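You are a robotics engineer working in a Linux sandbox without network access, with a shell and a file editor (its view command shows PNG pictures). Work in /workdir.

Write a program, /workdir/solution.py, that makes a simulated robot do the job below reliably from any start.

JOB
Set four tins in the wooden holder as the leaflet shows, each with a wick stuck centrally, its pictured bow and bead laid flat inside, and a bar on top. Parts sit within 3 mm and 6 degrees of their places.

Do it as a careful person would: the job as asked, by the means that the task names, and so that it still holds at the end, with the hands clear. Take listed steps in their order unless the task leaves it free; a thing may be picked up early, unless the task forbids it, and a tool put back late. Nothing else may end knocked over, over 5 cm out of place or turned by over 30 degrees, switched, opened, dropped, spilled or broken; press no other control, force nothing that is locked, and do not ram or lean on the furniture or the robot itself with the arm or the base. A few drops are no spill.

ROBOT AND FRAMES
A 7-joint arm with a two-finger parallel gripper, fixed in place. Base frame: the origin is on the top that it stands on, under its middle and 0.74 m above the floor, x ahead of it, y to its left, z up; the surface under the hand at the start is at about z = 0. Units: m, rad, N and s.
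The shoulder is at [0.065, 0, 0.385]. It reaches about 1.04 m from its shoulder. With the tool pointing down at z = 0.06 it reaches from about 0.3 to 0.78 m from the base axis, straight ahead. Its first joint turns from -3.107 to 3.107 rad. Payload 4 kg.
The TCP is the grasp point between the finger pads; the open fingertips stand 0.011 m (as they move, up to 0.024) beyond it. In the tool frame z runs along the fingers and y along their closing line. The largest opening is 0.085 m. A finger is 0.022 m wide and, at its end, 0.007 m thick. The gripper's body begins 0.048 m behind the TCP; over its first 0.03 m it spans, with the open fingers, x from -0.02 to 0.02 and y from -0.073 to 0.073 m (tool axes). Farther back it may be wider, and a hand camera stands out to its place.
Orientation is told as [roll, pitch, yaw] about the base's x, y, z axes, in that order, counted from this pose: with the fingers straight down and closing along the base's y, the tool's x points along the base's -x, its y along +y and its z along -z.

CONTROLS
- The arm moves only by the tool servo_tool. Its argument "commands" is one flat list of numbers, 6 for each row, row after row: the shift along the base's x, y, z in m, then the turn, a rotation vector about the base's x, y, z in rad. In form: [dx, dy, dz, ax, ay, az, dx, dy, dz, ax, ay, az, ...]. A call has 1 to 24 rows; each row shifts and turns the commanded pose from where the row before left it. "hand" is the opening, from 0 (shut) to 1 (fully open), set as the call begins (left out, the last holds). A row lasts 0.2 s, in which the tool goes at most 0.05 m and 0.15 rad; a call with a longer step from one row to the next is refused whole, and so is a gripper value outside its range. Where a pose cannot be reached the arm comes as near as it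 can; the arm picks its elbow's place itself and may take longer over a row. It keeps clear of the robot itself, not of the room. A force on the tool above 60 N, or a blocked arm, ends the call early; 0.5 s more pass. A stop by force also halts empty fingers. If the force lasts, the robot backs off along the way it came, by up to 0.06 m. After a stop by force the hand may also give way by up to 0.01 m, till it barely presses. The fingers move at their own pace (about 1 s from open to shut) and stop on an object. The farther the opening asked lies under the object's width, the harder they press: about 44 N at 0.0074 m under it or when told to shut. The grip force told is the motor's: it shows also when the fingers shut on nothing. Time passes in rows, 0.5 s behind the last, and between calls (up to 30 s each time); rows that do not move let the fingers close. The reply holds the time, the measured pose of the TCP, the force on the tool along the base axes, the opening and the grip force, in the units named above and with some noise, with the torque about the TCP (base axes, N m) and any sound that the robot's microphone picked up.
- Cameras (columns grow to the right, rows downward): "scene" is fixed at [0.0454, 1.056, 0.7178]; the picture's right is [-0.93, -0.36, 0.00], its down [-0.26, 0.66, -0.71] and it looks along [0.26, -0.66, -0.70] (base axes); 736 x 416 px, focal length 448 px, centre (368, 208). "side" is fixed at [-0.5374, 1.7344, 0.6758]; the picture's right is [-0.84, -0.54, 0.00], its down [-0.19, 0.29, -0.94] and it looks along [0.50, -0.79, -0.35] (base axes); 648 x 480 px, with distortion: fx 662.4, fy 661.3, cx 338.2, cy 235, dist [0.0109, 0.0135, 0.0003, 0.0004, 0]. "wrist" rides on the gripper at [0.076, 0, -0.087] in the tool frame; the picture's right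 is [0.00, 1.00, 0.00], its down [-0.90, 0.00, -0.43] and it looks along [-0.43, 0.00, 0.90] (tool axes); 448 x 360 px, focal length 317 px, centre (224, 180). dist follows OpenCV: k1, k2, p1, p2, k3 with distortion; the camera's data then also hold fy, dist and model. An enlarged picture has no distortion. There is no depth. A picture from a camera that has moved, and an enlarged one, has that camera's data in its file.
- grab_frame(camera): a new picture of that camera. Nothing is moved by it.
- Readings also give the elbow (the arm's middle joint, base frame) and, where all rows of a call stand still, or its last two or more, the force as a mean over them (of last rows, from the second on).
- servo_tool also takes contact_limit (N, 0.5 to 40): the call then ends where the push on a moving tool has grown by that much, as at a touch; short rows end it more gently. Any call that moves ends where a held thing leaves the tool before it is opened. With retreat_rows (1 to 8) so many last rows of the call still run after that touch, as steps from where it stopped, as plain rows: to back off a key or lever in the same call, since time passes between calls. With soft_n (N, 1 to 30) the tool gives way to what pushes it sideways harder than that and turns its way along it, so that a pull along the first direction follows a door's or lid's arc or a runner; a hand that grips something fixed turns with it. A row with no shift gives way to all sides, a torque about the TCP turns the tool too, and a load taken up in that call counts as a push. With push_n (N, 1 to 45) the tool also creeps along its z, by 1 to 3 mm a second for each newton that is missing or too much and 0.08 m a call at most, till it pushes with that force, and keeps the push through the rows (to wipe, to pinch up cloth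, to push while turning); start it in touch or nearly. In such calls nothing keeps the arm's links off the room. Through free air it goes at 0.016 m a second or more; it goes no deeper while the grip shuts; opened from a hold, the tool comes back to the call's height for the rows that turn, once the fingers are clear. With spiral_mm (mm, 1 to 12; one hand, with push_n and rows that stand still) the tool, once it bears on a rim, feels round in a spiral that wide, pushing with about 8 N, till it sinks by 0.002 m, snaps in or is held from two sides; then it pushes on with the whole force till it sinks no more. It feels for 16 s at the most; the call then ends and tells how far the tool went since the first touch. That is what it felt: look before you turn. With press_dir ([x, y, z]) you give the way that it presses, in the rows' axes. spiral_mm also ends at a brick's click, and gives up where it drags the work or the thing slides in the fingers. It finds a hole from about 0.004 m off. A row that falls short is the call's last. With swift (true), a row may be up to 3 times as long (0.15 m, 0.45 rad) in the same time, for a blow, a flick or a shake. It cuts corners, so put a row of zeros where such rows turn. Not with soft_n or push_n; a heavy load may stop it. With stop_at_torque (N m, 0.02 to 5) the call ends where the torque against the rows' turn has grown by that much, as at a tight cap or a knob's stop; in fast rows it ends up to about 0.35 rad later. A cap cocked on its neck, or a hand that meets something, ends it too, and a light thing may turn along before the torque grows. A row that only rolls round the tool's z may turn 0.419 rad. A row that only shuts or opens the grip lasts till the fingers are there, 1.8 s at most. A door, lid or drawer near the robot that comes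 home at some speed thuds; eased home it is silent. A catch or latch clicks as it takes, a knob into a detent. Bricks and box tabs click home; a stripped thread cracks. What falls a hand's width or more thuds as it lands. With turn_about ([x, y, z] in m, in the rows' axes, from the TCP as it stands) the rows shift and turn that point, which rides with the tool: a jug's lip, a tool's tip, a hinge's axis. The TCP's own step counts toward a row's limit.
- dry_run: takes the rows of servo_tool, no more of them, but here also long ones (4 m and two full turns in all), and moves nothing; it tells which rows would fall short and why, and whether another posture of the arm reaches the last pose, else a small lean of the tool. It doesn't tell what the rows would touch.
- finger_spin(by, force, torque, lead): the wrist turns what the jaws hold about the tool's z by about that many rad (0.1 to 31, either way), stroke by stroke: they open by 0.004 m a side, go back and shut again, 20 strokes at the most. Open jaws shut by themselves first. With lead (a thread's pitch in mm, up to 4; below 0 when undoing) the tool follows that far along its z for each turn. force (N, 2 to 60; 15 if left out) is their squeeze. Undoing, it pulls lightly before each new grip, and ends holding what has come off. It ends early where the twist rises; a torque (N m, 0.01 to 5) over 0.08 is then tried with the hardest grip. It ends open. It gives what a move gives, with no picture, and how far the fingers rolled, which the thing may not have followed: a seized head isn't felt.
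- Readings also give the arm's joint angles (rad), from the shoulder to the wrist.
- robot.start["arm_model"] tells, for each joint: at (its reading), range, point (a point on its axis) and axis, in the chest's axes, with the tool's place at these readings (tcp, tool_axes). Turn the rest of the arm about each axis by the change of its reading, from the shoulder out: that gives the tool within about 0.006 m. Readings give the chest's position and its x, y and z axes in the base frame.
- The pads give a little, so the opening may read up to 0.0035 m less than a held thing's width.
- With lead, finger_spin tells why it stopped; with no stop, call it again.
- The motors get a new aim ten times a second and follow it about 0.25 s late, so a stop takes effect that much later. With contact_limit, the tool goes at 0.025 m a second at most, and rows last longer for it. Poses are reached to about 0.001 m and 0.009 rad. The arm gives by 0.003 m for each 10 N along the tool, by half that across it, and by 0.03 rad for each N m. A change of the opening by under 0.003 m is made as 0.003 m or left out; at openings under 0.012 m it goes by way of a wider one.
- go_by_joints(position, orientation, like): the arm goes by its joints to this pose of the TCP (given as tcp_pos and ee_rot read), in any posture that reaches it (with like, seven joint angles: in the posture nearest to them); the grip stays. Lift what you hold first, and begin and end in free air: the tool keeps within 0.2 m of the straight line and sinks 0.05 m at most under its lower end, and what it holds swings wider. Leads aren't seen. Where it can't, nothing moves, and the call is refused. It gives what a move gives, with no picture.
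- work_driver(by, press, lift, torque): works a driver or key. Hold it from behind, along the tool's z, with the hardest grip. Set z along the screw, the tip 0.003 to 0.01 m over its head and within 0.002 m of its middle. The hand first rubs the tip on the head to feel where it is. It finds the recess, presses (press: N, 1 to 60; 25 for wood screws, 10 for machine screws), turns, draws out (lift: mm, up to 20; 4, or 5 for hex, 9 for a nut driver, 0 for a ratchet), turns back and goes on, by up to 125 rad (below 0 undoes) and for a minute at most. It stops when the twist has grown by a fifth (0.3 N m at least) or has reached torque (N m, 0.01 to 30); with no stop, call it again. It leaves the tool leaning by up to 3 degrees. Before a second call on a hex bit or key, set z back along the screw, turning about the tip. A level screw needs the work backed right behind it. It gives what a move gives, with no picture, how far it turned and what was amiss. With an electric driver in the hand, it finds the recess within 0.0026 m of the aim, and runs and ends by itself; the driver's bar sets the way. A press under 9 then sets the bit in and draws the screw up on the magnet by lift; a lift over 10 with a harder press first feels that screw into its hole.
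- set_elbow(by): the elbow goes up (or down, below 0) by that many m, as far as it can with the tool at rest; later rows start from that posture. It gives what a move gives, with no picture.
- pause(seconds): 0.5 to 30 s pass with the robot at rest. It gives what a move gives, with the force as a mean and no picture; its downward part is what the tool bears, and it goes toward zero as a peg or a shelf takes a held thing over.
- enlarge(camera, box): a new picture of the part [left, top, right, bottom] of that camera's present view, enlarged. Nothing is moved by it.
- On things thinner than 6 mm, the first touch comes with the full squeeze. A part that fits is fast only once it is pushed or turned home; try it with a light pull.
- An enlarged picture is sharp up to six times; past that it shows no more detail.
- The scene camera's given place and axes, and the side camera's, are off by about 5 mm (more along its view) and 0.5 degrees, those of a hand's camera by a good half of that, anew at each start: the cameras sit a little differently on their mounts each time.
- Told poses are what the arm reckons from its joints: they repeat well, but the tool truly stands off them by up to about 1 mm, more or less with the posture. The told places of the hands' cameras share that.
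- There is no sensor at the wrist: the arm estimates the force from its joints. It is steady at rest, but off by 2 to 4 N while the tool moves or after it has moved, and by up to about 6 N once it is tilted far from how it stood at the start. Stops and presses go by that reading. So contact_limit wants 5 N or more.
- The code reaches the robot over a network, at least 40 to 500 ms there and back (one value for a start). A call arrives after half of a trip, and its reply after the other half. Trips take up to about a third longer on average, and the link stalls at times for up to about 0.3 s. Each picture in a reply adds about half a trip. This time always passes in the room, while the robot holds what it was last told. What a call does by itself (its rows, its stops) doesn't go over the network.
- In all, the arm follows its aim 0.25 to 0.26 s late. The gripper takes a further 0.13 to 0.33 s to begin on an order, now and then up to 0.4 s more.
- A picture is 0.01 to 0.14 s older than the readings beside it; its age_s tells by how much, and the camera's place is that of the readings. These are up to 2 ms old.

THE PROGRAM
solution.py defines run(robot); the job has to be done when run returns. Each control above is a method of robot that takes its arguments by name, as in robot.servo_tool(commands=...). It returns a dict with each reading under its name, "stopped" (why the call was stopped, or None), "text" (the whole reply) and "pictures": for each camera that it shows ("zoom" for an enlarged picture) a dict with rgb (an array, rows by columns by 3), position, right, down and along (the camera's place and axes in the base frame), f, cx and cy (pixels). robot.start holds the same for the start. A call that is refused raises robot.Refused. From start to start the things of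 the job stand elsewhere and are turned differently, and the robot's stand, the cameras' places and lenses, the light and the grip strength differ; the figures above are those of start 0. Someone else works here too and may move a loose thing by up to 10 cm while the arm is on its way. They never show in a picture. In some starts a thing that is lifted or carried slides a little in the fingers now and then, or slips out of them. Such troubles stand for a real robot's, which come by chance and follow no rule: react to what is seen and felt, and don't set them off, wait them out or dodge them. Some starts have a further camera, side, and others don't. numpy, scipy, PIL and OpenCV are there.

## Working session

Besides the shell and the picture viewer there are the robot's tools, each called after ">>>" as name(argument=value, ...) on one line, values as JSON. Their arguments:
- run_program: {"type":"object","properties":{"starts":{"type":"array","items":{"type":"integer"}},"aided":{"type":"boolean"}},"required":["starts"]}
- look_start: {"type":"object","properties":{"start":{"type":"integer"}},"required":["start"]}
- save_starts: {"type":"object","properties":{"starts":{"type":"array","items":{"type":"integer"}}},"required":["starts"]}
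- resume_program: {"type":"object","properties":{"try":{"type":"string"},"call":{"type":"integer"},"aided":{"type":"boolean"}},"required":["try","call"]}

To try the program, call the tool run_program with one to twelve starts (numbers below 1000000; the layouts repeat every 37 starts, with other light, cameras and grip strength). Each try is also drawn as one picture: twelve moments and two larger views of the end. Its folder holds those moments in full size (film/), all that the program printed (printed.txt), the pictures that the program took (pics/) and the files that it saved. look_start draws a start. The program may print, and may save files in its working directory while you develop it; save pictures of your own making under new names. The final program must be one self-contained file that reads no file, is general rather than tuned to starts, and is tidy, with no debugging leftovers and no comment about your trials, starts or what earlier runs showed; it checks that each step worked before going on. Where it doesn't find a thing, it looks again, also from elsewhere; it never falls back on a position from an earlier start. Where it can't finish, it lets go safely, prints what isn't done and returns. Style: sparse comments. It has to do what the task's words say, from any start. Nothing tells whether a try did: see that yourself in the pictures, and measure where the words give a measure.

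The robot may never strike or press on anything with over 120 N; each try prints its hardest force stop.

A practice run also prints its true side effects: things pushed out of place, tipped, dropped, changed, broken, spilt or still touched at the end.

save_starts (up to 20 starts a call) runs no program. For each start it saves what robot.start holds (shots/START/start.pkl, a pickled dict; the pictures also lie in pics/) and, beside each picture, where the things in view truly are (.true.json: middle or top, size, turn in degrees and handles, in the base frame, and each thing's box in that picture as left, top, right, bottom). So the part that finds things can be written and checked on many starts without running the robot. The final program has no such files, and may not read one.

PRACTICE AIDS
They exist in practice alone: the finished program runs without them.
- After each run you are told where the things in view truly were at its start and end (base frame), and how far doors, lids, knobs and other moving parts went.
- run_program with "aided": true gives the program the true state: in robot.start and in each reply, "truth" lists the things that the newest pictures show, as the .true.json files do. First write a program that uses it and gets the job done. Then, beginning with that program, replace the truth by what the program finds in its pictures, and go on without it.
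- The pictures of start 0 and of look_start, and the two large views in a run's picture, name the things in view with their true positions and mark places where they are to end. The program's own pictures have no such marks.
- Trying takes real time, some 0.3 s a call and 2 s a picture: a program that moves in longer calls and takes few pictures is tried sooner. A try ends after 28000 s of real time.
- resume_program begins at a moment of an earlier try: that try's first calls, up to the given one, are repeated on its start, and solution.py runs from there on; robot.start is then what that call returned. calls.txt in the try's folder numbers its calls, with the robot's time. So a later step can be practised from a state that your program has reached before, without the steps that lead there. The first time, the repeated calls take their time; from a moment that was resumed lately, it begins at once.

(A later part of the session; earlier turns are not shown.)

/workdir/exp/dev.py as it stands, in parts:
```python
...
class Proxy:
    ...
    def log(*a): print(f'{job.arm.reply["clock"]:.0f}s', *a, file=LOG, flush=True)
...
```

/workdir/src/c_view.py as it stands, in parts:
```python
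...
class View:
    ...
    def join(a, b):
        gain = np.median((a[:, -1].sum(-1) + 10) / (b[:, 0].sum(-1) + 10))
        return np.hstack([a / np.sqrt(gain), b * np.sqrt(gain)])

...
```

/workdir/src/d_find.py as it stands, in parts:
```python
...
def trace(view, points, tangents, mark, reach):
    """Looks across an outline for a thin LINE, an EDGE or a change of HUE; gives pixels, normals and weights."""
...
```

```bash
cd /workdir && grep -n '^!!' runs/088_start19/log.txt | cut -c1-60 | head -8; ./cl 088 19 0 5400 190 | grep -vE "^ (tin|wick)" | awk '/bead 4: the arm|bead 4 in row/{f=1} f' | head -52
```

```text
191:!! bow 2: the bow has stayed in the fingers
308:!! bead 2: the arm was stopped: stopped in row 6: the he
486:!! bead 4: the arm was stopped: stopped in row 20: the h
726:!! bow 4: the wick is not in its place
746:!! wick 4: a bow is not where it was
758:!! wick 4: a bow is not where it was
864:!! bar 4: the grip on a bar failed
880:!! bar 4: the arm was stopped: stopped in row 9: the hel
!! bead 4 in row 20: the held thing left the tool
2354s STOCK 1025 
 bar [110.91 282.81 0. ] yaw 42.3 sc 1.00 
 bar [ 84.58 189.84 0. ] yaw 109.5 sc 0.99 
 bar [-98.12 129.36 0. ] yaw 167.2 sc 0.98 
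 bar [ 35.46 331.54 0. ] yaw 89.2 sc 0.94 
 bead [-208.14 120.88 0. ] yaw -135.5 sc 0.86
2374s I #227 3 | tin [-0.67 0.37] m0.25 t0 | wick [-0.86 0.95] m0.43 | bow [11.88 1.62] 0.1 m1.22
2399s I #229 3 | tin [-0.7 0.18] m0.24 t0 | wick [-1.32 1.33] m0.62 | bow [11.36 0.86] -0.1 m1.03
2420s I #231 3 | tin [-0.74 0.28] m0.26 t0 | wick [-1.88 1.45] m0.79 | bow [11.35 0.16] -0.2 m1.01
2443s I #233 3 | tin [-0.78 0.22] m0.27 t0 | wick [-2. 1.48] m0.83 | bow [11.3 1.24] m1.06
2466s I #235 3 | tin [-0.78 0.27] m0.27 t0 | wick [-1.77 1.95] m0.88 | bow [11.39 0.49] -0.2 m1.04
2494s I #237 3 | tin [-0.79 0.32] m0.28 t0 | wick [-1.23 1.73] m0.71 | bow [11.93 0.83] m1.22
2514s I #239 3 | tin [-0.64 0.36] m0.24 t0 | wick [-1.28 1.37] m0.63 | bow [11.66 0.62] -0.0 m1.08
2533s I #241 3 | tin [-0.68 0.36] m0.26 t0 | wick [-1.37 1.4 ] m0.65 | bow [11.58 -0. ] -0.2 m1.07
2563s I #243 3 | tin [-0.7 0.4] m0.27 t0 | wick [-1.32 1.42] m0.65 | bow [12.43 0.34] -0.5 m1.33
2585s I #245 3 | tin [-0.83 0.14] m0.28 t0 | wick [-1.34 1.3 ] m0.62 | bow [11.21 -0.44] -0.7 m1.01
2599s W examined bead [-208.35 120.59 0. ] yaw -135.5 sc 0.93 flat False [0. 0. 1.] 
2615s W roll True [-1.3 3.37 0. ] 
2646s W examined bead [-202.65 128.44 0. ] yaw -135.5 sc 0.92 flat False [0. 0. 1.] 
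2663s W roll True [ 1.56 -3.11 0. ] 
2677s W examined bead [-200.7 124.86 0. ] yaw -135.5 sc 0.92 flat False [0. 0. 1.] 
2696s W roll True [15.55 0. 0. ] 
2710s W examined bead [-186.62 122.19 0. ] yaw -135.5 sc 0.92 flat False [0. 0. 1.] 
2727s W roll True [8.04 0.26 0. ] 
2741s W examined bead [-185.4 122.98 0. ] yaw -135.5 sc 0.80 flat False [0. 0. 1.] 
2757s W roll True [0.52 2.85 0. ] 
2787s W examined bead [-196.16 110.42 0. ] yaw -100.7 sc 0.93 flat False [0. 0. 1.] 
2804s W roll True [-7.55 10.07 0. ] 
2834s W examined bead [-210.69 124.51 0. ] yaw -100.7 sc 0.94 flat False [0. 0. 1.] 
2851s W roll True [-1.04 -3.11 0. ] 
2864s W examined bead [-211.99 120.2 0. ] yaw -100.7 sc 0.90 flat False [0. 0. 1.] 
2864s W stood True 
2864s PLAN 3 bead [-211.99 120.2 0. ] yaw -100.7 sc 0.90 cost 0.0 twist 0.02 w 0.022
2910s I #283 3 | tin [-0.72 0.14] m0.24 t0 | wick [-1.36 1.25] m0.61 | bow [11.33 -0.43] -0.7 m1.02 | bead [-16.61 -0.09] m1.34
2910s W withdraw 3 ('bead',)
2910s PLAN None bead [-62.61 -43.09 8. ] yaw -0.2 sc 0.91 cost 0.0 direct False lean [ 0. -4. 0.] twist -1.24 w 0.0172
2943s parked
2948s I #286 3 | tin [-0.73 -0.2 ] m0.25 t0 | wick [-1.45 1.06] m0.60 | bow [11.43 -0.72] -0.4 m1.05
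2976s I #288 3 | tin [-0.78 -0.06] m0.26 t0 | wick [-1.43 1.11] m0.60 | bow [11.54 0.19] -0.4 m1.08
3000s I #290 3 | tin [-0.83 -0.09] m0.28 t0 | wick [-1.39 1.13] m0.60 | bow [11.23 1.43] -0.4 m1.12
3021s I #292 3 | tin [-0.81 -0.07] m0.27 t0 | wick [-1.45 1.04] m0.60 | bow [11.23 0.29] -0.3 m1.00
3040s I #294 3 | tin [-0.75 -0.1 ] m0.25 t0 | wick [-1.29 0.99] m0.54 | bow [11.35 -0.01] -0.4 m1.01
3065s I #296 3 | tin [-0.78 -0.15] m0.26 t0 | wick [-1.29 1.04] m0.55 | bow [11.58 0.26] -0.4 m1.10
3089s I #298 3 | tin [-0.79 -0.04] m0.26 t0 | wick [-1.68 1.49] m0.75 | bow [11.26 -0.19] -0.5 m1.00
3114s I #300 3 | tin [-0.81 -0.01] m0.27 t0 | wick [-2.02 1.13] m0.77 | bow [11.22 0.17] -0.7 m1.00
3136s I #302 3 | tin [-0.69 0.03] m0.23 t0 | wick [-1.28 1.17] m0.58 | bow [11.44 0.55] -0.7 m1.04
3160s I #304 3 | tin [-0.8 0.08] m0.27 t0 | wick [-1.79 1.19] m0.72 | bow [11.23 0.27] -0.8 m1.00
3177s W examined bead [-160.47 -38.88 0. ] yaw 89.8 sc 0.92 flat False [0. 0. 1.] 
3177s W stood True 
3177s PLAN 3 bead [-160.47 -38.88 0. ] yaw 89.8 sc 0.92 cost 0.0 twist -0.12 w 0.022
3231s I #312 3 | tin [-0.83 -0.02] m0.28 t0 | wick [-2.08 1.11] m0.79 | bow [11.2 0.17] -0.8 m0.99 | bead [-16.07 0.53] m1.17
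```

```bash
cd /workdir && ./cl 088 19 0 2300 190 | grep -E "I #[0-9]+ 3 |centred 3|lifts" | tail -18; echo; ./cl 088 19 3240 5400 170 | grep -vE "^ (tin|wick|bar)" | grep -vE "roll|examined bead" | awk 'NR>12' | head -60
```

```text
1730s I #174 3 | tin [-0.24 -0.79] m0.28 t0 | wick [-0.69 0.5 ] m0.46 | bow [12.43 -0.02] -1.0 m1.22
1751s I #176 3 | tin [-0.25 0.21] m0.11 t0 | wick [-1.29 1.21] m0.59 | bow [11.78 0.17] -0.8 m0.99
1775s I #178 3 | tin [-0.3 0.28] m0.14 t0 | wick [-1.72 1.33] m0.72 | bow [11.79 0.52] -1.0 m1.01
1796s I #180 3 | tin [-0.29 0.25] m0.13 t0 | wick [-0.81 1.44] m0.55 | bow [11.75 0.97] -0.9 m1.02
1817s I #182 3 | tin [-0.66 -0.12] m0.22 t0 | wick [-1.17 0.98] m0.51 | bow [11.36 0.69] -1.0 m1.03
1836s I #184 3 | tin [-0.67 -0.14] m0.23 t0 | wick [-1.17 0.92] m0.50 | bow [11.65 -0.24] -1.2 m1.08
1901s I #192 3 | tin [-0.44 -0.21] m0.16 t0 | wick [-1.14 0.89] m0.48 | bow [11.85 -0.26] -1.2 m1.07 | bead [-16.43 -0.44] minf
1940s I #195 3 | tin [-0.58 -0.6 ] m0.28 t0 | wick [-1.24 0.61] m0.46 | bow [11.72 -0.72] -1.3 m1.07
1965s I #197 3 | tin [-0.87 0.15] m0.29 t0 | wick [-1.54 1.27] m0.66 | bow [11.13 -0.01] -1.2 m0.98
1990s I #199 3 | tin [-0.77 0.16] m0.26 t0 | wick [-1.56 1.23] m0.66 | bow [11.26 0.22] -0.9 m0.99
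2011s I #201 3 | tin [-0.75 0.13] m0.25 t0 | wick [-1.43 1.25] m0.63 | bow [11.27 -0.28] -0.8 m1.00
2036s I #203 3 | tin [-0.81 0.2 ] m0.28 t0 | wick [-1.49 1.26] m0.65 | bow [11.19 0.05] -1.0 m0.99
2059s I #205 3 | tin [-0.87 0.13] m0.29 t0 | wick [-1.53 1.21] m0.65 | bow [11.17 -0.19] -1.0 m1.00
2083s I #207 3 | tin [-0.81 0.09] m0.27 t0 | wick [-1.37 1.13] m0.59 | bow [11.29 0.36] -1.2 m1.02
2103s I #209 3 | tin [-0.79 0.22] m0.27 t0 | wick [-1.75 1.23] m0.71 | bow [11.95 -0.22] -0.0 m1.22
2127s I #211 3 | tin [-0.81 0.22] m0.28 t0 | wick [-2.03 1.37] m0.82 | bow [11.23 -0.23] -0.1 m1.01
2154s I #213 3 | tin [-0.77 0.24] m0.27 t0 | wick [-1.77 1.67] m0.81 | bow [11.31 1.06] -0.5 m1.04
2258s I #224 3 | tin [-0.6 0.71] m0.31 t0 | wick [-1.45 1.73] m0.75 | bow [11.87 2.11] 0.5 m1.22 | bead [-15.3 1.47] m1.03

3530s PLAN 3 bead [-162.91 -39.51 0. ] yaw 89.8 sc 0.83 cost 0.0 twist -0.12 w 0.022
3578s I #344 3 | tin [-0.01 0.78] m0.26 t0 | wick [-0.83 1.78] m0.66 | bow [12.86 0.83] -0.1 m1.28 | bead [-13.43 0.39] m0.31
3578s W withdraw 3 ('bead',)
3578s PLAN None bead [-59.43 -42.61 8. ] yaw -0.2 sc 0.91 cost 0.0 direct False lean [ 0. -4. 0.] twist -1.22 w 0.0172
3612s parked
!! bow 4: the wick is not in its place
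3616s W withdraw 3 ('wick', 'bow', 'bead', 'bar')
3707s STOCK 1552 
 bead [-158.99 -41.23 0. ] yaw -161.8 sc 0.83 
 bow [-33.49 -42.24 8. ] yaw 0.1 sc 0.74
3731s I #349 3 | tin [-0.08 0.33] m0.11 t0
3731s PLAN None wick [-46.27 -41.56 8. ] yaw -0.2 ax [ 0.05 -0.01 1. ] sc 0.66 cost 0.0 twist 0.11 w 0.018
3759s parked
3765s I #352 3 | tin [ 0.79 -0.11] m0.27 t0
3765s PLAN None bow [-33.49 -42.24 8. ] yaw 0.1 sc 0.74 cost 0.0 twist -1.19 w 0.032
!! wick 4: a bow is not where it was
3860s STOCK 1633 
 bead [-158.65 -41.53 0. ] yaw -172.2 sc 0.85 
 bow [-33.7 -42.72 8. ] yaw 2.2 sc 0.83
3887s I #355 3 | tin [ 0.84 -0.1 ] m0.28 t0
3887s PLAN None bow [-33.7 -42.72 8. ] yaw 2.2 sc 0.83 cost 0.0 twist -1.15 w 0.032
!! wick 4: a bow is not where it was
3970s STOCK 1702 
 bead [-159.57 -40.56 0. ] yaw -45.2 sc 0.86
3996s I #358 3 | tin [ 0.84 -0.16] m0.29 t0
3996s PLAN 3 wick [-177.78 39.13 0. ] yaw -0.2 ax [ 0.01 -0. 1. ] sc 0.90 cost 0.0 twist 0.09 w 0.018
4051s lifts False
4076s lifts False
4114s lifts True
4123s I #380 3 | tin [ 0.66 -0.28] m0.24 t0 | wick [-1.4 -0.07] m0.69 | bow [14.29 0.18] 2.5 m1.71
4153s I #382 3 | tin [-0.27 -0.52] m0.20 t0 | wick [-2.61 -0.28] m0.88 | bow [10.68 -0.38] 0.6 m0.69
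4170s W stood True 
4170s PLAN 3 bead [-159.59 -40.64 0. ] yaw -45.2 sc 0.92 cost 0.0 twist -0.12 w 0.022
4219s I #390 3 | tin [-0.27 -0.66] m0.24 t0 | wick [-2.65 -0.48] m0.90 | bow [10.69 -0.52] 0.5 m0.69 | bead [-14.24 -0.78] m0.61
4219s PLAN 0 bar [-98.96 129.95 0. ] yaw 167.2 sc 0.99 cost 0.0 twist 1.55 w 0.026
4267s I #396 0 | tin [-0.1 0.27] m0.10 t0 | wick [-2.31 0.11] m0.77 t0 | bow [11.31 1.08] 0.5 m0.86 t0 | bead [-13.63 0.59] m0.40 t0 | bar [-1.8 0.36] 0.2 m0.61 t0
4267s PLAN 1 bar [ 83.75 190.26 0. ] yaw 109.5 sc 0.99 cost 0.33 lean [ 9. 3. -0.] twist 0.81 w 0.026
4308s I #402 1 | tin [0.34 0.43] m0.18 t0 | wick [-1.88 -0.44] m0.80 t0 | bow [11.95 0.04] -0.7 m0.97 t0 | bead [-13.02 0.55] m0.26 t0 | bar [-0.94 -0.56] -0.2 m0.54 t0
4308s PLAN 2 bar [110.3 283.54 0. ] yaw 42.4 sc 0.94 cost 1.0 direct False lean [ 20. -22. 0.] twist -0.51 w 0.026
4334s parked
4334s PLAN 2 bar [-180. 60. 0.] yaw 89.8 sc 1.00 cost 0.0 twist 0.08 w 0.026
4370s I #409 2 | tin [ 0.67 -0.2 ] m0.23 t0 | wick [-1.56 -0.83] m0.77 t0 | bow [11.72 -0.13] 0.5 m0.90 t0 | bead [-12.95 0.3 ] m0.38 t0 | bar [-1.76 -0.21] -0.3 m0.81 t0
4370s PLAN 3 bar [ 34.78 331.96 0. ] yaw 89.2 sc 0.95 cost 1.27 direct False lean [38. -0. 0.] twist 0.37 w 0.026
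!! bar 4: the grip on a bar failed
4460s STOCK 1943 
4480s I #412 3 | tin [-0.03 -0.61] m0.20 t0 | wick [-2.19 -0.4 ] m0.74 | bow [10.99 -0.46] 0.4 m0.71 | bead [-14.02 -0.71] m0.53
4496s W examined bar [-15.7 336.45 0. ] yaw 97.8 sc 1.00 flat True [ 0. -0.02 1. ] 
4496s PLAN 3 bar [-15.7 336.45 0. ] yaw 97.8 sc 1.00 cost 1.0 direct False lean [30. 4. -0.] twist 0.47 w 0.026
4528s parked
4528s PLAN 3 bar [-180. 60. 0.] yaw 89.8 sc 1.00 cost 0.0 twist 0.08 w 0.026
!! bar 4 in row 9: the held thing left the tool
4616s STOCK 2022
4635s I #420 3 | tin [ 0.02 -0.6 ] m0.20 t0 | wick [-2.14 -0.4 ] m0.73 | bow [11.05 -0.48] m0.73 | bead [-13.96 -0.7 ] minf | bar [ 0.45 -0.91] -1.5 m0.34
4635s W withdraw 3 ('bar',)
4635s PLAN None bar [-45.55 -43.91 30. ] yaw 88.5 sc 0.60 cost 0.0 twist 0.35 w 0.026
!! bar 4: the grip on a bar failed
4730s STOCK 2084
4745s I #424 3 | tin [-0.35 0.42] m0.18 t0 | wick [-2.51 0.62] m0.86 | bow [10.8 1.08] 2.6 m0.77 | bead [-14.33 0.32] minf | bar [ 1.17 -1.3 ] -3.2 m0.76
4745s W withdraw 3 ('bar',)
4745s PLAN None bar [-44.83 -44.3 30. ] yaw 86.8 sc 0.67 cost 0.0 twist 0.32 w 0.026
```

```bash
cd /workdir && ./cl 088 19 0 1735 190 | grep -E "I #[0-9]+ 3 |centred 3|lifts|PLAN 3 (wick|bow)" ; t=$(grep "PLAN 3 wick" runs/088_start19/log.txt | head -1 | cut -ds -f1); SKIP="STOP" ./cl 088 19 $t $((t+110)) 150 | head -30
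```

```text
312s I #15 3 | tin [0.79 0.11] m0.27 t0
351s lifts False
394s lifts True
474s lifts True
548s lifts True
557s PLAN 3 wick [ -62.48 -311.6 0. ] yaw -0.2 ax [-0. 0.01 1. ] sc 0.95 cost 0.33 direct False lean [-7. 7. 0.] twist -0.06 w 0.018
585s PLAN 3 wick [-160. -140. 0.] yaw 29.8 ax [0. 0. 1.] sc 0.97 cost 0.0 twist -0.08 w 0.018
635s lifts True
644s I #61 3 | tin [0.89 0.29] m0.31 t0 | wick [-0.47 1.45] m0.60
680s W centred 3
684s I #66 3 | tin [-0.52 0.4 ] m0.22 t0 | wick [-1.44 1.62] m0.72
960s PLAN 3 bow [ -0.65 -152.23 4. ] yaw 21.3 sc 0.85 cost 0.0 twist -0.64 w 0.032
997s I #100 3 | tin [0.26 0.71] m0.25 t0 | wick [-0.91 1.82] m0.68 | bow [10.07 1.41] -2.0 m0.68
1023s I #102 3 | tin [0.52 0.32] m0.20 t0 | wick [-0.82 1.96] m0.71 | bow [10.74 1.15] -1.6 m0.74
1053s W centred 3
1057s I #107 3 | tin [-0.21 0.4 ] m0.15 t0 | wick [-0.86 1.64] m0.62 | bow [10.4 1.4] -3.6 m0.73
1083s I #109 3 | tin [ 0.04 -0.14] m0.05 t0 | wick [-0.55 1.16] m0.48 | bow [10.72 0.96] -1.9 m0.72
1107s I #111 3 | tin [ 0.65 -0.46] m0.27 t0 | wick [-0.05 0.61] m0.43 | bow [11.57 0.67] -0.5 m0.89
1158s W centred 3
1162s I #117 3 | tin [ 0.49 -0.36] m0.20 t0 | wick [-0.28 0.86] m0.48 | bow [11.72 0.72] -1.6 m0.93
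1603s I #163 3 | tin [ 0.41 -0.82] m0.31 t0 | wick [-0.7 0.27] m0.52 | bow [12.49 -0.24] -1.3 m1.13 | bead [-13.85 -0.88] m0.55
1638s I #166 3 | tin [ 0.13 -0.99] m0.33 t0 | wick [-0.56 0.29] m0.49 | bow [12.23 -1.1 ] -1.3 m1.12
1668s I #168 3 | tin [-0.31 -0.78] m0.28 t0 | wick [-0.86 0.44] m0.45 | bow [11.69 0.19] -1.0 m1.04
1688s I #170 3 | tin [-0.21 -0.81] m0.28 t0 | wick [-0.72 0.43] m0.44 | bow [11.81 -0.01] -1.1 m1.02
1707s I #172 3 | tin [-0.24 -0.8 ] m0.28 t0 | wick [-0.73 0.43] m0.44 | bow [11.83 -0.53] -1.0 m1.01
1730s I #174 3 | tin [-0.24 -0.79] m0.28 t0 | wick [-0.69 0.5 ] m0.46 | bow [12.43 -0.02] -1.0 m1.22
557s I #50 2 | tin [0.45 0.6 ] m0.25 t0 | wick [-1.77 -0.08] m0.77 t0
557s PLAN 3 wick [ -62.48 -311.6 0. ] yaw -0.2 ax [-0. 0.01 1. ] sc 0.95 cost 0.33 direct False lean [-7. 7. 0.] twist -0.06 w 0.018
563s look #51 wick [ -62.98 -310.54 0.01] yaw -0.2 ax [0. 0.01 1. ] sc 0.97 d [-0.5 1.07] 0.0 
569s feel [ -3.85 -3.28 -25.82] False z 55.7 F [1.2 1.3 1.5]
575s took gap 0.0023 21.6
581s feel [ 0.35 -0.07 -9.71] False z 56.9 F [0.7 0.8 1. ]
585s parked
585s PLAN 3 wick [-160. -140. 0.] yaw 29.8 ax [0. 0. 1.] sc 0.97 cost 0.0 twist -0.08 w 0.018
589s look #52 wick [-159.79 -139.92 0.01] yaw 29.8 ax [-0. 0. 1.] sc 0.95 d [0.21 0.08] 0.0 
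595s feel [ -0.12 -0.35 -26.3 ] False z 56.0 F [1. 0. 1.9]
600s took gap 0.0023 22.2
603s look #53 tin [-46.05 -42.31 6. ] yaw -0.2 sc 1.00 d [-0.84 0.57] 0.0 TRUE [-45.52 -43.57 19. ] yaw 2 tilt 0
603s look #54 wick [-46.94 -43.26 42.52] yaw 44.5 ax [-0. 0.01 1. ] sc 0.96 d [0.74 0.07] 0.0 
610s glide left 0.12
613s feel [-0. -0. -9.] True z 64.3 F [1.4 0.3 0.7]
613s look #55 tin [-45.81 -42.49 6. ] yaw -0.2 sc 1.00 d [ 0.24 -0.17] 0.0 TRUE [-45.52 -43.57 19. ] yaw 2 tilt 0
613s look #56 wick [-47.44 -42.21 8. ] yaw 44.9 ax [-0.01 0. 1. ] sc 0.90 d [ 0.77 -0.27] 0.0 
624s glide left -0.13
626s feel [-0. -0. -9.] True z 64.1 F [0.2 0.9 1.1]
626s look #57 tin [-46.06 -42.07 6. ] yaw -0.2 sc 1.00 d [-0.25 0.42] 0.0 TRUE [-45.51 -42.57 19. ] yaw 2 tilt 0
626s look #58 wick [-47.78 -41.68 8. ] yaw 44.9 ax [-0.01 0. 1. ] sc 0.90 d [ 0.72 -0.24] 0.0 
635s lifts True
644s I #61 3 | tin [0.89 0.29] m0.31 t0 | wick [-0.47 1.45] m0.60
650s look #62 tin [-45.6 -42.49 6. ] yaw -0.2 sc 0.96 d [-0.48 0.23] 0.0 TRUE [-44.52 -43.57 19. ] yaw 2 tilt 0
653s look #63 tin [-45.52 -42.7 6. ] yaw -0.2 sc 0.98 d [-0.41 0.01] 0.0 TRUE [-45.52 -43.57 19. ] yaw 2 tilt 0
665s glide left -0.44
```

```bash
cd /workdir && cat > an6.py <<'E'
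import re,glob,sys,numpy as np
for d in sorted(sum([glob.glob(f'runs/{r}_*') for r in sys.argv[1:]],[])):
    T=[l for l in open(d+'/trace.txt')]; lifts=[(int(l.split('s')[0]),'True' in l) for l in open(d+'/log.txt') if 'lifts' in l]
    out=[]
    for i,l in enumerate(T):
        if re.match(r'\d+ \d+s servo 12 \[0. 0. 0. 0. 0. 0.\]',l):
            def get(l):
                z=float(re.search(r'-> \[(.*?)\]',l)[1].split()[2]); F=np.array(re.search(r'F \[(.*?)\]',l)[1].split(),float); return z,F
            t=int(l.split()[1][:-1]); ok=next((o for tt,o in lifts if tt>=t),None)
            z0,F0=get(T[i-2]); z1,F1=get(T[i-1]); z2,F2=get(l); z3,F3=get(T[i+1])
            out.append(f"{'Y' if ok else 'n'} dz{z1-z0:.1f},{z2-z0:.1f} F{F0[2]-F3[2]:.0f},{F1[2]-F3[2]:.0f},{F2[2]-F3[2]:.0f}")
    print(d[5:],' | '.join(out))
E
python an6.py 088 082
```

```text
082_start13 Y dz0.0,0.0 F2,4,4 | Y dz0.0,0.0 F1,3,3 | Y dz0.0,0.0 F2,6,6 | n dz-0.1,-0.1 F1,4,4 | n dz0.0,0.0 F2,6,6 | n dz-0.1,-0.1 F2,7,7 | Y dz0.0,0.0 F2,6,6
082_start14 Y dz0.0,0.0 F-1,2,2 | Y dz0.0,0.0 F0,3,3 | Y dz0.0,0.0 F1,5,5 | Y dz0.0,0.0 F1,5,5
082_start16 Y dz-0.1,-0.1 F3,5,5 | Y dz0.0,0.0 F0,2,2 | Y dz0.0,0.0 F2,3,3 | Y dz0.0,0.0 F2,4,4
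082_start17 Y dz0.1,0.1 F1,3,3 | Y dz0.0,0.0 F1,3,3 | Y dz0.0,0.0 F0,2,2 | Y dz-0.1,-0.1 F1,5,5
082_start18 n dz0.0,0.0 F1,6,6 | n dz0.1,0.0 F1,5,5 | Y dz0.0,0.0 F0,4,4 | Y dz0.1,0.1 F1,4,4 | Y dz-0.1,-0.1 F2,6,6
082_start19 n dz0.0,0.0 F3,7,7 | Y dz-0.1,-0.1 F3,6,6 | Y dz0.0,0.0 F3,7,7 | n dz0.0,0.0 F3,7,7 | n dz0.0,0.0 F2,6,6 | n dz0.0,0.0 F3,7,7 | n dz0.0,0.0 F2,8,8 | Y dz0.1,0.1 F2,5,5 | Y dz0.1,0.1 F2,4,4
088_start1 n dz0.0,0.0 F0,2,3 | n dz0.1,0.1 F1,5,5 | n dz0.0,0.0 F0,5,5 | n dz0.1,0.1 F1,8,8 | n dz0.1,0.1 F2,7,7 | Y dz0.0,0.0 F0,5,5 | Y dz0.0,0.0 F1,3,5 | n dz0.1,0.1 F0,2,2 | n dz0.1,0.1 F1,5,5 | n dz0.0,0.0 F2,6,6 | n dz0.0,0.0 F1,8,8 | n dz0.0,0.0 F2,7,7 | n dz0.0,0.0 F0,4,4 | n dz0.1,0.1 F0,5,5 | n dz0.0,0.0 F1,8,8 | Y dz0.0,0.0 F2,4,4 | Y dz0.0,0.0 F1,3,3
088_start14 n dz0.1,0.1 F1,5,5 | Y dz-0.3,-0.4 F2,5,5 | n dz0.1,0.1 F0,3,3 | Y dz-0.1,-0.1 F0,4,4 | n dz-0.2,-0.2 F0,2,2 | Y dz0.1,0.1 F1,5,5 | Y dz-0.1,-0.1 F0,2,2
088_start16 Y dz0.0,0.0 F2,5,5 | Y dz0.0,0.0 F1,3,3 | n dz0.0,0.0 F2,4,4 | n dz0.0,0.0 F1,6,6 | Y dz-0.1,-0.1 F2,6,6 | Y dz0.0,0.0 F3,5,6
088_start19 n dz0.1,0.1 F3,6,6 | Y dz-0.1,-0.1 F1,5,5 | Y dz-0.2,-0.2 F3,6,7 | Y dz-0.1,-0.1 F2,4,5 | Y dz0.0,0.0 F2,4,4 | n dz0.0,0.0 F3,7,7 | n dz0.0,0.0 F3,7,7 | Y dz0.0,0.0 F3,6,6
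088_start2 Y dz0.0,0.0 F1,4,4 | Y dz0.0,0.0 F0,4,4 | Y dz0.0,0.0 F1,5,5 | Y dz-0.1,-0.1 F3,8,8
088_start4 Y dz0.0,0.0 F2,6,6 | Y dz0.0,0.0 F2,5,5 | Y dz0.0,0.0 F2,4,4 | Y dz0.0,0.0 F-1,2,2
```

```bash
cd /workdir; ls; wc -l src/*.py
```

```text
an1.py
an2.py
an3.py
an4.py
an5.py
an6.py
base.py
build.sh
cl
dbgplan.py
e0.npy
ed.py
exp
last
lg
lib.py
mk4.sh
off.py
pics
res.sh
runs
shots
solution.py
src
src_031
src_bak_042
src_bak_065
src_bak_071
src_bak_078
src_bak_082
st.py
start0
stock.py
t1.py
t2.py
t7.py
t8.py
t9.py
t_b.py
t_b4.py
t_bore.py
t_bore2.py
t_tin.py
t_tin2.py
t_w.py
t_wall.py
tl.py
tools.py
tr
turn_bars4.pkl
vv.py
   109 src/a_head.py
   233 src/b_hand.py
   181 src/c_view.py
   587 src/d_find.py
   199 src/e_world.py
   173 src/f_grips.py
   942 src/g_job.py
     9 src/z_run.py
  2433 total
```

```bash
cd /workdir; cat src/a_head.py src/b_hand.py
```

```text
"""Sets four candle tins in their holder, each with a wick, a bow, a bead and a bar."""
import itertools
from collections import Counter
from dataclasses import dataclass, field, replace
from functools import cached_property, partial

import cv2
import numpy as np
from scipy import ndimage
from scipy.optimize import least_squares, minimize
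from scipy.spatial import cKDTree
from scipy.spatial.transform import Rotation

UP = np.array([0.0, 0.0, 1.0])

# Sizes in metres. The holder's x runs from a label to its pocket, its y along the bars.
HOLDER_LOW, HOLDER_HIGH, HOLDER_TOP = np.array([-0.099, -0.0885]), np.array([0.0885, 0.0885]), 0.014
POCKETS = np.array([[-0.046, 0.043], [0.046, 0.043], [0.046, -0.043], [-0.046, -0.043]])
POCKET_R, POCKET_FLOOR = 0.026, 0.006
LABELS, LABEL_HALF = POCKETS + [-0.041, 0.0], np.array([0.0076, 0.024])
DISCS, SYMBOLS = LABELS + [0.0, -0.0134], LABELS + [0.0, 0.0091]
TIN_R, TIN_FOOT_R, TIN_H, TIN_FLOOR, FLOOR_R = 0.029, 0.023, 0.026, 0.002, 0.0221
WICK_H, TAB_R, STEM_R = 0.054, 0.0075, 0.00115
BAR_HALF, BAR_H = np.array([0.038, 0.007]), 0.011
BEAD_R, BEAD_MID, BEAD_H, BORE_R = 0.0074, 0.007, 0.014, 0.0009
BOW_HALF, BOW_H = np.array([0.0065, 0.0115]), 0.008


class Trouble(Exception):
    """A step did not work out."""


def unit(angle):
    return np.array([np.cos(angle), np.sin(angle), 0.0])


def normal(v):
    return v / (np.linalg.norm(v, axis=-1, keepdims=True) + 1e-12)


def wrap(angle):
    return (angle + np.pi) % (2 * np.pi) - np.pi


def heading(v):
    return np.arctan2(v[1], v[0])


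def turn(rotvec):
    return Rotation.from_rotvec(rotvec).as_matrix()


def at_height(p, z):
    return np.array([p[0], p[1], z])


def apart(a, b):
    return float(np.hypot(a[0] - b[0], a[1] - b[1]))


def ring(radius, z, n=36):
    a = np.arange(n) * 2 * np.pi / n
    return np.column_stack([radius * np.cos(a), radius * np.sin(a), np.full(n, z)])


def corners(low, high):
    return np.array(list(itertools.product(*zip(low, high))), float)


def lattice(low, high, step):
    axes = [np.linspace(a, b, int(np.ceil((b - a) / step)) + 1) for a, b in zip(low, high)]
    return np.stack(np.meshgrid(*axes), -1).reshape(-1, len(axes))


@dataclass
class Frame:
    """A place and a heading on the bench."""
    origin: np.ndarray
    yaw: float = 0.0

    def out(self, local, z=0.0):
        local = np.asarray(local, float)
        return (at_height(self.origin, z) + local[..., :1] * unit(self.yaw)
                + local[..., 1:2] * unit(self.yaw + np.pi / 2))

    def into(self, points):
        d = np.asarray(points)[..., :2] - self.origin[:2]
        return np.stack([d @ unit(self.yaw)[:2], d @ unit(self.yaw + np.pi / 2)[:2]], -1)


class Grid:
    """A square raster about the origin of a frame; columns follow its x and rows its y."""

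    def __init__(self, frame, half, step):
        self.frame, self.step, self.mid = frame, step, int(round(half / step))
        axis = np.arange(-self.mid, self.mid + 1) * step
        self.local = np.stack(np.meshgrid(axis, axis), -1)
        self.shape = self.local.shape[:2]

    def points(self, z):
        return self.frame.out(self.local, z)

    def place(self, col, row, z=0.0):
        return self.frame.out((np.array([col, row]) - self.mid) * self.step, z)

    def cell(self, points):
        return self.frame.into(points) / self.step + self.mid


# ---------------------------------------------------------------- the hand and the arm

CAMERA_AT, CAMERA_TILT = np.array([0.076, 0.0, -0.0857]), 0.445
CAMERA_AXES = np.array([[0, 1, 0], [-np.cos(CAMERA_TILT), 0, -np.sin(CAMERA_TILT)],
                        [-np.sin(CAMERA_TILT), 0, np.cos(CAMERA_TILT)]])
SHOULDER, WRIST_TO_TCP, WRIST_R = np.array([0.06, 0.0, 0.385]), 0.3095, 0.065
FULL_GAP, PAD_HALF = 0.085, 0.011


@dataclass
class Pose:
    """The TCP and the tool's axes (columns: camera side, closing line, fingers)."""
    p: np.ndarray
    axes: np.ndarray

    def out(self, local):
        return self.p + np.asarray(local) @ self.axes.T

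    def into(self, points):
        return (np.asarray(points) - self.p) @ self.axes

    def moved(self, shift):
        return Pose(self.p + shift, self.axes)

    def above(self, z):
        return self.moved(max(0.0, z - self.p[2]) * UP)

    def backed(self, distance):
        return self.moved(-distance * self.axes[:, 2])

    @property
    def wrist(self):
        return self.p - WRIST_TO_TCP * self.axes[:, 2] - SHOULDER

    @property
    def tilt(self):
        axis = np.cross(UP, -self.axes[:, 2])
        return axis / max(np.linalg.norm(axis), 1e-9) * np.arccos(np.clip(-self.axes[2, 2], -1, 1))

    @property
    def twist(self):
        """How far the camera is turned from pointing away from the robot."""
        return wrap(heading(turn(-self.tilt) @ self.axes[:, 0]) - heading(self.wrist))


def tool_axes(side, lean=0.0, toward=0.0):
    """The camera to the heading `side`, the top of the hand leaning to the heading `toward`."""
    upright = np.column_stack([unit(side), unit(side - np.pi / 2), -UP])
    return turn(lean * np.cross(UP, unit(toward))) @ upright


def tip_reach(gap):
    """How far the fingertips stand beyond the TCP."""
    return np.sqrt(0.0575 ** 2 - (gap / 2 - 0.0055) ** 2) - 0.033


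def finger_boxes(gap):
    tip, y = tip_reach(gap), gap / 2
    one = [((-PAD_HALF, y, tip - 0.04), (PAD_HALF, y + 0.0075, tip)),
           ((-0.008, y, tip - 0.03), (0.008, y + 0.0135, tip - 0.008)),
           ((-0.0195, 0.9 * y, tip - 0.06), (0.0195, y + 0.03, tip - 0.032))]
    other = [((low[0], -high[1], low[2]), (high[0], -low[1], high[2])) for low, high in one]
    return one + other


def body_boxes(gap):
    half = 0.058 + 0.18 * gap
    return [((-0.022, -half, -0.085), (0.022, half, -0.045)),
            ((-0.046, -0.046, -0.35), (0.046, 0.046, -0.07)),
            ((0.03, -0.025, -0.125), (0.105, 0.025, -0.068)),
            ((0.03, -0.047, -0.21), (0.085, 0.047, -0.15)),
            ((-0.065, -0.025, -0.135), (-0.03, 0.025, -0.078))]


def lowest(pose, boxes):
    return min(pose.out(corners(low, high))[:, 2].min() for low, high in boxes)


def camera_pose(target, distance, side, slant):
    """The pose from which the camera looks at a target; with slant 0 it looks straight down."""
    axes = tool_axes(side, CAMERA_TILT + slant, side + np.pi)
    return Pose(target - axes @ (distance * CAMERA_AXES[2] + CAMERA_AT), axes)


def arm_slopes(pose):
    """How far the upper arm and the forearm lean from upright, with the elbow up."""
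    upper, fore, span = 0.4207, 0.3144, np.linalg.norm(pose.wrist)
    at_shoulder, at_wrist = (np.arccos(np.clip((a ** 2 + span ** 2 - b ** 2) / (2 * a * span), -1, 1))
                             for a, b in ((upper, fore), (fore, upper)))
    return np.arccos(pose.wrist[2] / span) + np.array([-at_shoulder, at_wrist])


def wrist_bend(pose):
    """The fingers' direction along the forearm, below it and beside it."""
    slope, out = arm_slopes(pose)[1], unit(heading(pose.wrist))
    forearm, beside = np.sin(slope) * out + np.cos(slope) * UP, np.cross(UP, out)
    return np.array([forearm, np.cross(beside, forearm), beside]) @ pose.axes[:, 2]


def within_reach(pose):
    wrist = pose.wrist
    return (np.linalg.norm(wrist) < 0.725 and np.hypot(*wrist[:2]) > 0.252 and abs(pose.twist) < 2.75
            and wrist_bend(pose)[0] > np.cos(1.95))


def sweep(start, twist, goal, steps=1):
    """Poses from start to goal that go round the robot and spare the last joint its stop, so many to a row."""
    a, b = start.wrist, goal.wrist
    swing = wrap(heading(b) - heading(a))
    size = max(np.linalg.norm(goal.p - start.p) / 0.035, np.linalg.norm(b - a) / 0.04, abs(swing) / 0.1,
               np.hypot(goal.twist - twist + swing, np.linalg.norm(goal.tilt - start.tilt)) / 0.12)
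    poses = []
    for s in np.linspace(0, 1, steps * (int(size) + 1) + 1)[1:]:
        bearing = heading(a) + s * swing
        axes = turn(start.tilt + s * (goal.tilt - start.tilt)) @ tool_axes(bearing + twist + s * (goal.twist - twist))
        out = (1 - s) * np.hypot(*a[:2]) + s * np.hypot(*b[:2])
        p = SHOULDER + out * unit(bearing) + WRIST_TO_TCP * axes[:, 2]
        poses.append(Pose(at_height(p, start.p[2] + s * (goal.p[2] - start.p[2])), axes))
    return poses


def line(start, goal, step=0.03):
    spin = Rotation.from_matrix(goal.axes @ start.axes.T).as_rotvec()
    n = int(max(np.linalg.norm(goal.p - start.p) / step, np.linalg.norm(spin) / 0.12)) + 1
    return [Pose(start.p + (goal.p - start.p) * k / n, turn(spin * k / n) @ start.axes) for k in range(1, n + 1)]


def rows_of(start, poses):
    rows = []
    for a, b in zip([start] + poses, poses):
        for c in line(a, b, 0.048):
            rows.append([*(c.p - a.p), *Rotation.from_matrix(c.axes @ a.axes.T).as_rotvec()])
            a = c
    return rows


class Arm:
    def __init__(self, robot):
        self.robot, self.level = robot, 0.0
        self.note(robot.start)

    def note(self, reply):
        self.reply, self.gap = reply, reply["finger_gap"]
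        axes = Rotation.from_euler("xyz", reply["ee_rot"]).as_matrix() @ np.diag([-1.0, 1.0, -1.0])
        self.pose = Pose(np.array(reply["tcp_pos"]) - self.level * UP, axes)
        self.force = np.array(reply["wrist_force"], float)
        return reply["stopped"]

    @property
    def twist(self):
        q = self.reply["joint angles"]
        wound = q[6] + q[4] * np.cos(q[5])
        return wound + wrap(self.pose.twist - wound)

    def send(self, rows, **options):
        """Runs the rows, as far as the arm can follow them; tells why they were stopped, or None."""
        for batch in (np.array(rows[k:k + 24], float) for k in range(0, len(rows), 24)):
            goal = self.pose.p + batch[:, :3].sum(0)
            stopped = self.note(self.robot.servo_tool(commands=batch.ravel().tolist(), **options))
            if stopped or np.linalg.norm(goal - self.pose.p) > 0.02:
                return stopped
        return None

    def at(self, goal, distance, angle):
        return np.linalg.norm(self.pose.p - goal.p) < distance and np.linalg.norm(self.pose.axes - goal.axes) < 1.41 * angle

    def follow(self, poses, **options):
        return self.send(rows_of(self.pose, poses) + [[0.0] * 6], **options)

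    def shift(self, by, step=0.02, **options):
        n = int(np.linalg.norm(by) / step) + 1
        return self.send([[*(np.asarray(by) / n), 0.0, 0.0, 0.0]] * n, **options)

    def rest(self, rows=2):
        return self.send([[0.0] * 6] * rows)

    def open_to(self, gap):
        return self.send([[0.0] * 6], hand=float(np.clip(gap / FULL_GAP, 0, 1)))

    def settle(self, goal):
        """Works off what is left between the TCP and its goal."""
        for _ in range(3):
            miss = goal.p - self.pose.p
            if np.linalg.norm(miss) < 0.0007:
                break
            stopped = self.shift(0.5 * miss)
            if stopped:
                return stopped
        return None

    def glide(self, goal, way):
        """Creeps up to a goal along a level way: the joints stick and jump, least so when they go on slowly."""
        by = (goal.p - self.pose.p) @ way
        for _ in range(8):
            stopped = by > 0 and self.shift(by * way, 0.00012)
            if stopped or (goal.p - self.pose.p) @ way < 0.00033:
                return stopped
            by = 0.0002
        return None

    def wound(self, roll=1.3):
        """Whether the upper arm or the forearm has rolled over, so that joints come near their stops."""
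        q = self.reply["joint angles"]
        return q[1] < 0 or abs(q[2]) > roll or abs(q[4]) > 1.9

    def unwind(self):
        """Rolls the arm back into its plain posture; the tool swings out a little and returns to its pose."""
        (upper, fore), (along, below, _) = arm_slopes(self.pose), wrist_bend(self.pose)
        like = [heading(self.pose.wrist), upper, 0.0, fore - upper, 0.0, np.arctan2(below, along), wrap(self.twist)]
        try:
            return self.note(self.robot.go_by_joints(position=list(self.reply["tcp_pos"]), orientation=list(self.reply["ee_rot"]),
                                                     like=[float(x) for x in like]))
        except self.robot.Refused:
            return None

    def raise_elbow(self):
        aside = (np.array(self.reply["elbow"]) - SHOULDER) @ unit(heading(self.pose.wrist) + np.pi / 2)
        if abs(aside) > 0.1:
            try:
                self.note(self.robot.set_elbow(by=0.1))
            except self.robot.Refused:
                pass

    def can_follow(self, poses):
        keep = sorted(set(np.linspace(0, len(poses) - 1, 12).round().astype(int)))
        poses = [self.pose] + [poses[k] for k in keep]
        rows = [[*(b.p - a.p), *Rotation.from_matrix(b.axes @ a.axes.T).as_rotvec()] for a, b in zip(poses, poses[1:])]
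        try:
            return "fall short" not in self.robot.dry_run(commands=[float(x) for row in rows for x in row])["text"]
        except self.robot.Refused:
            return False
```

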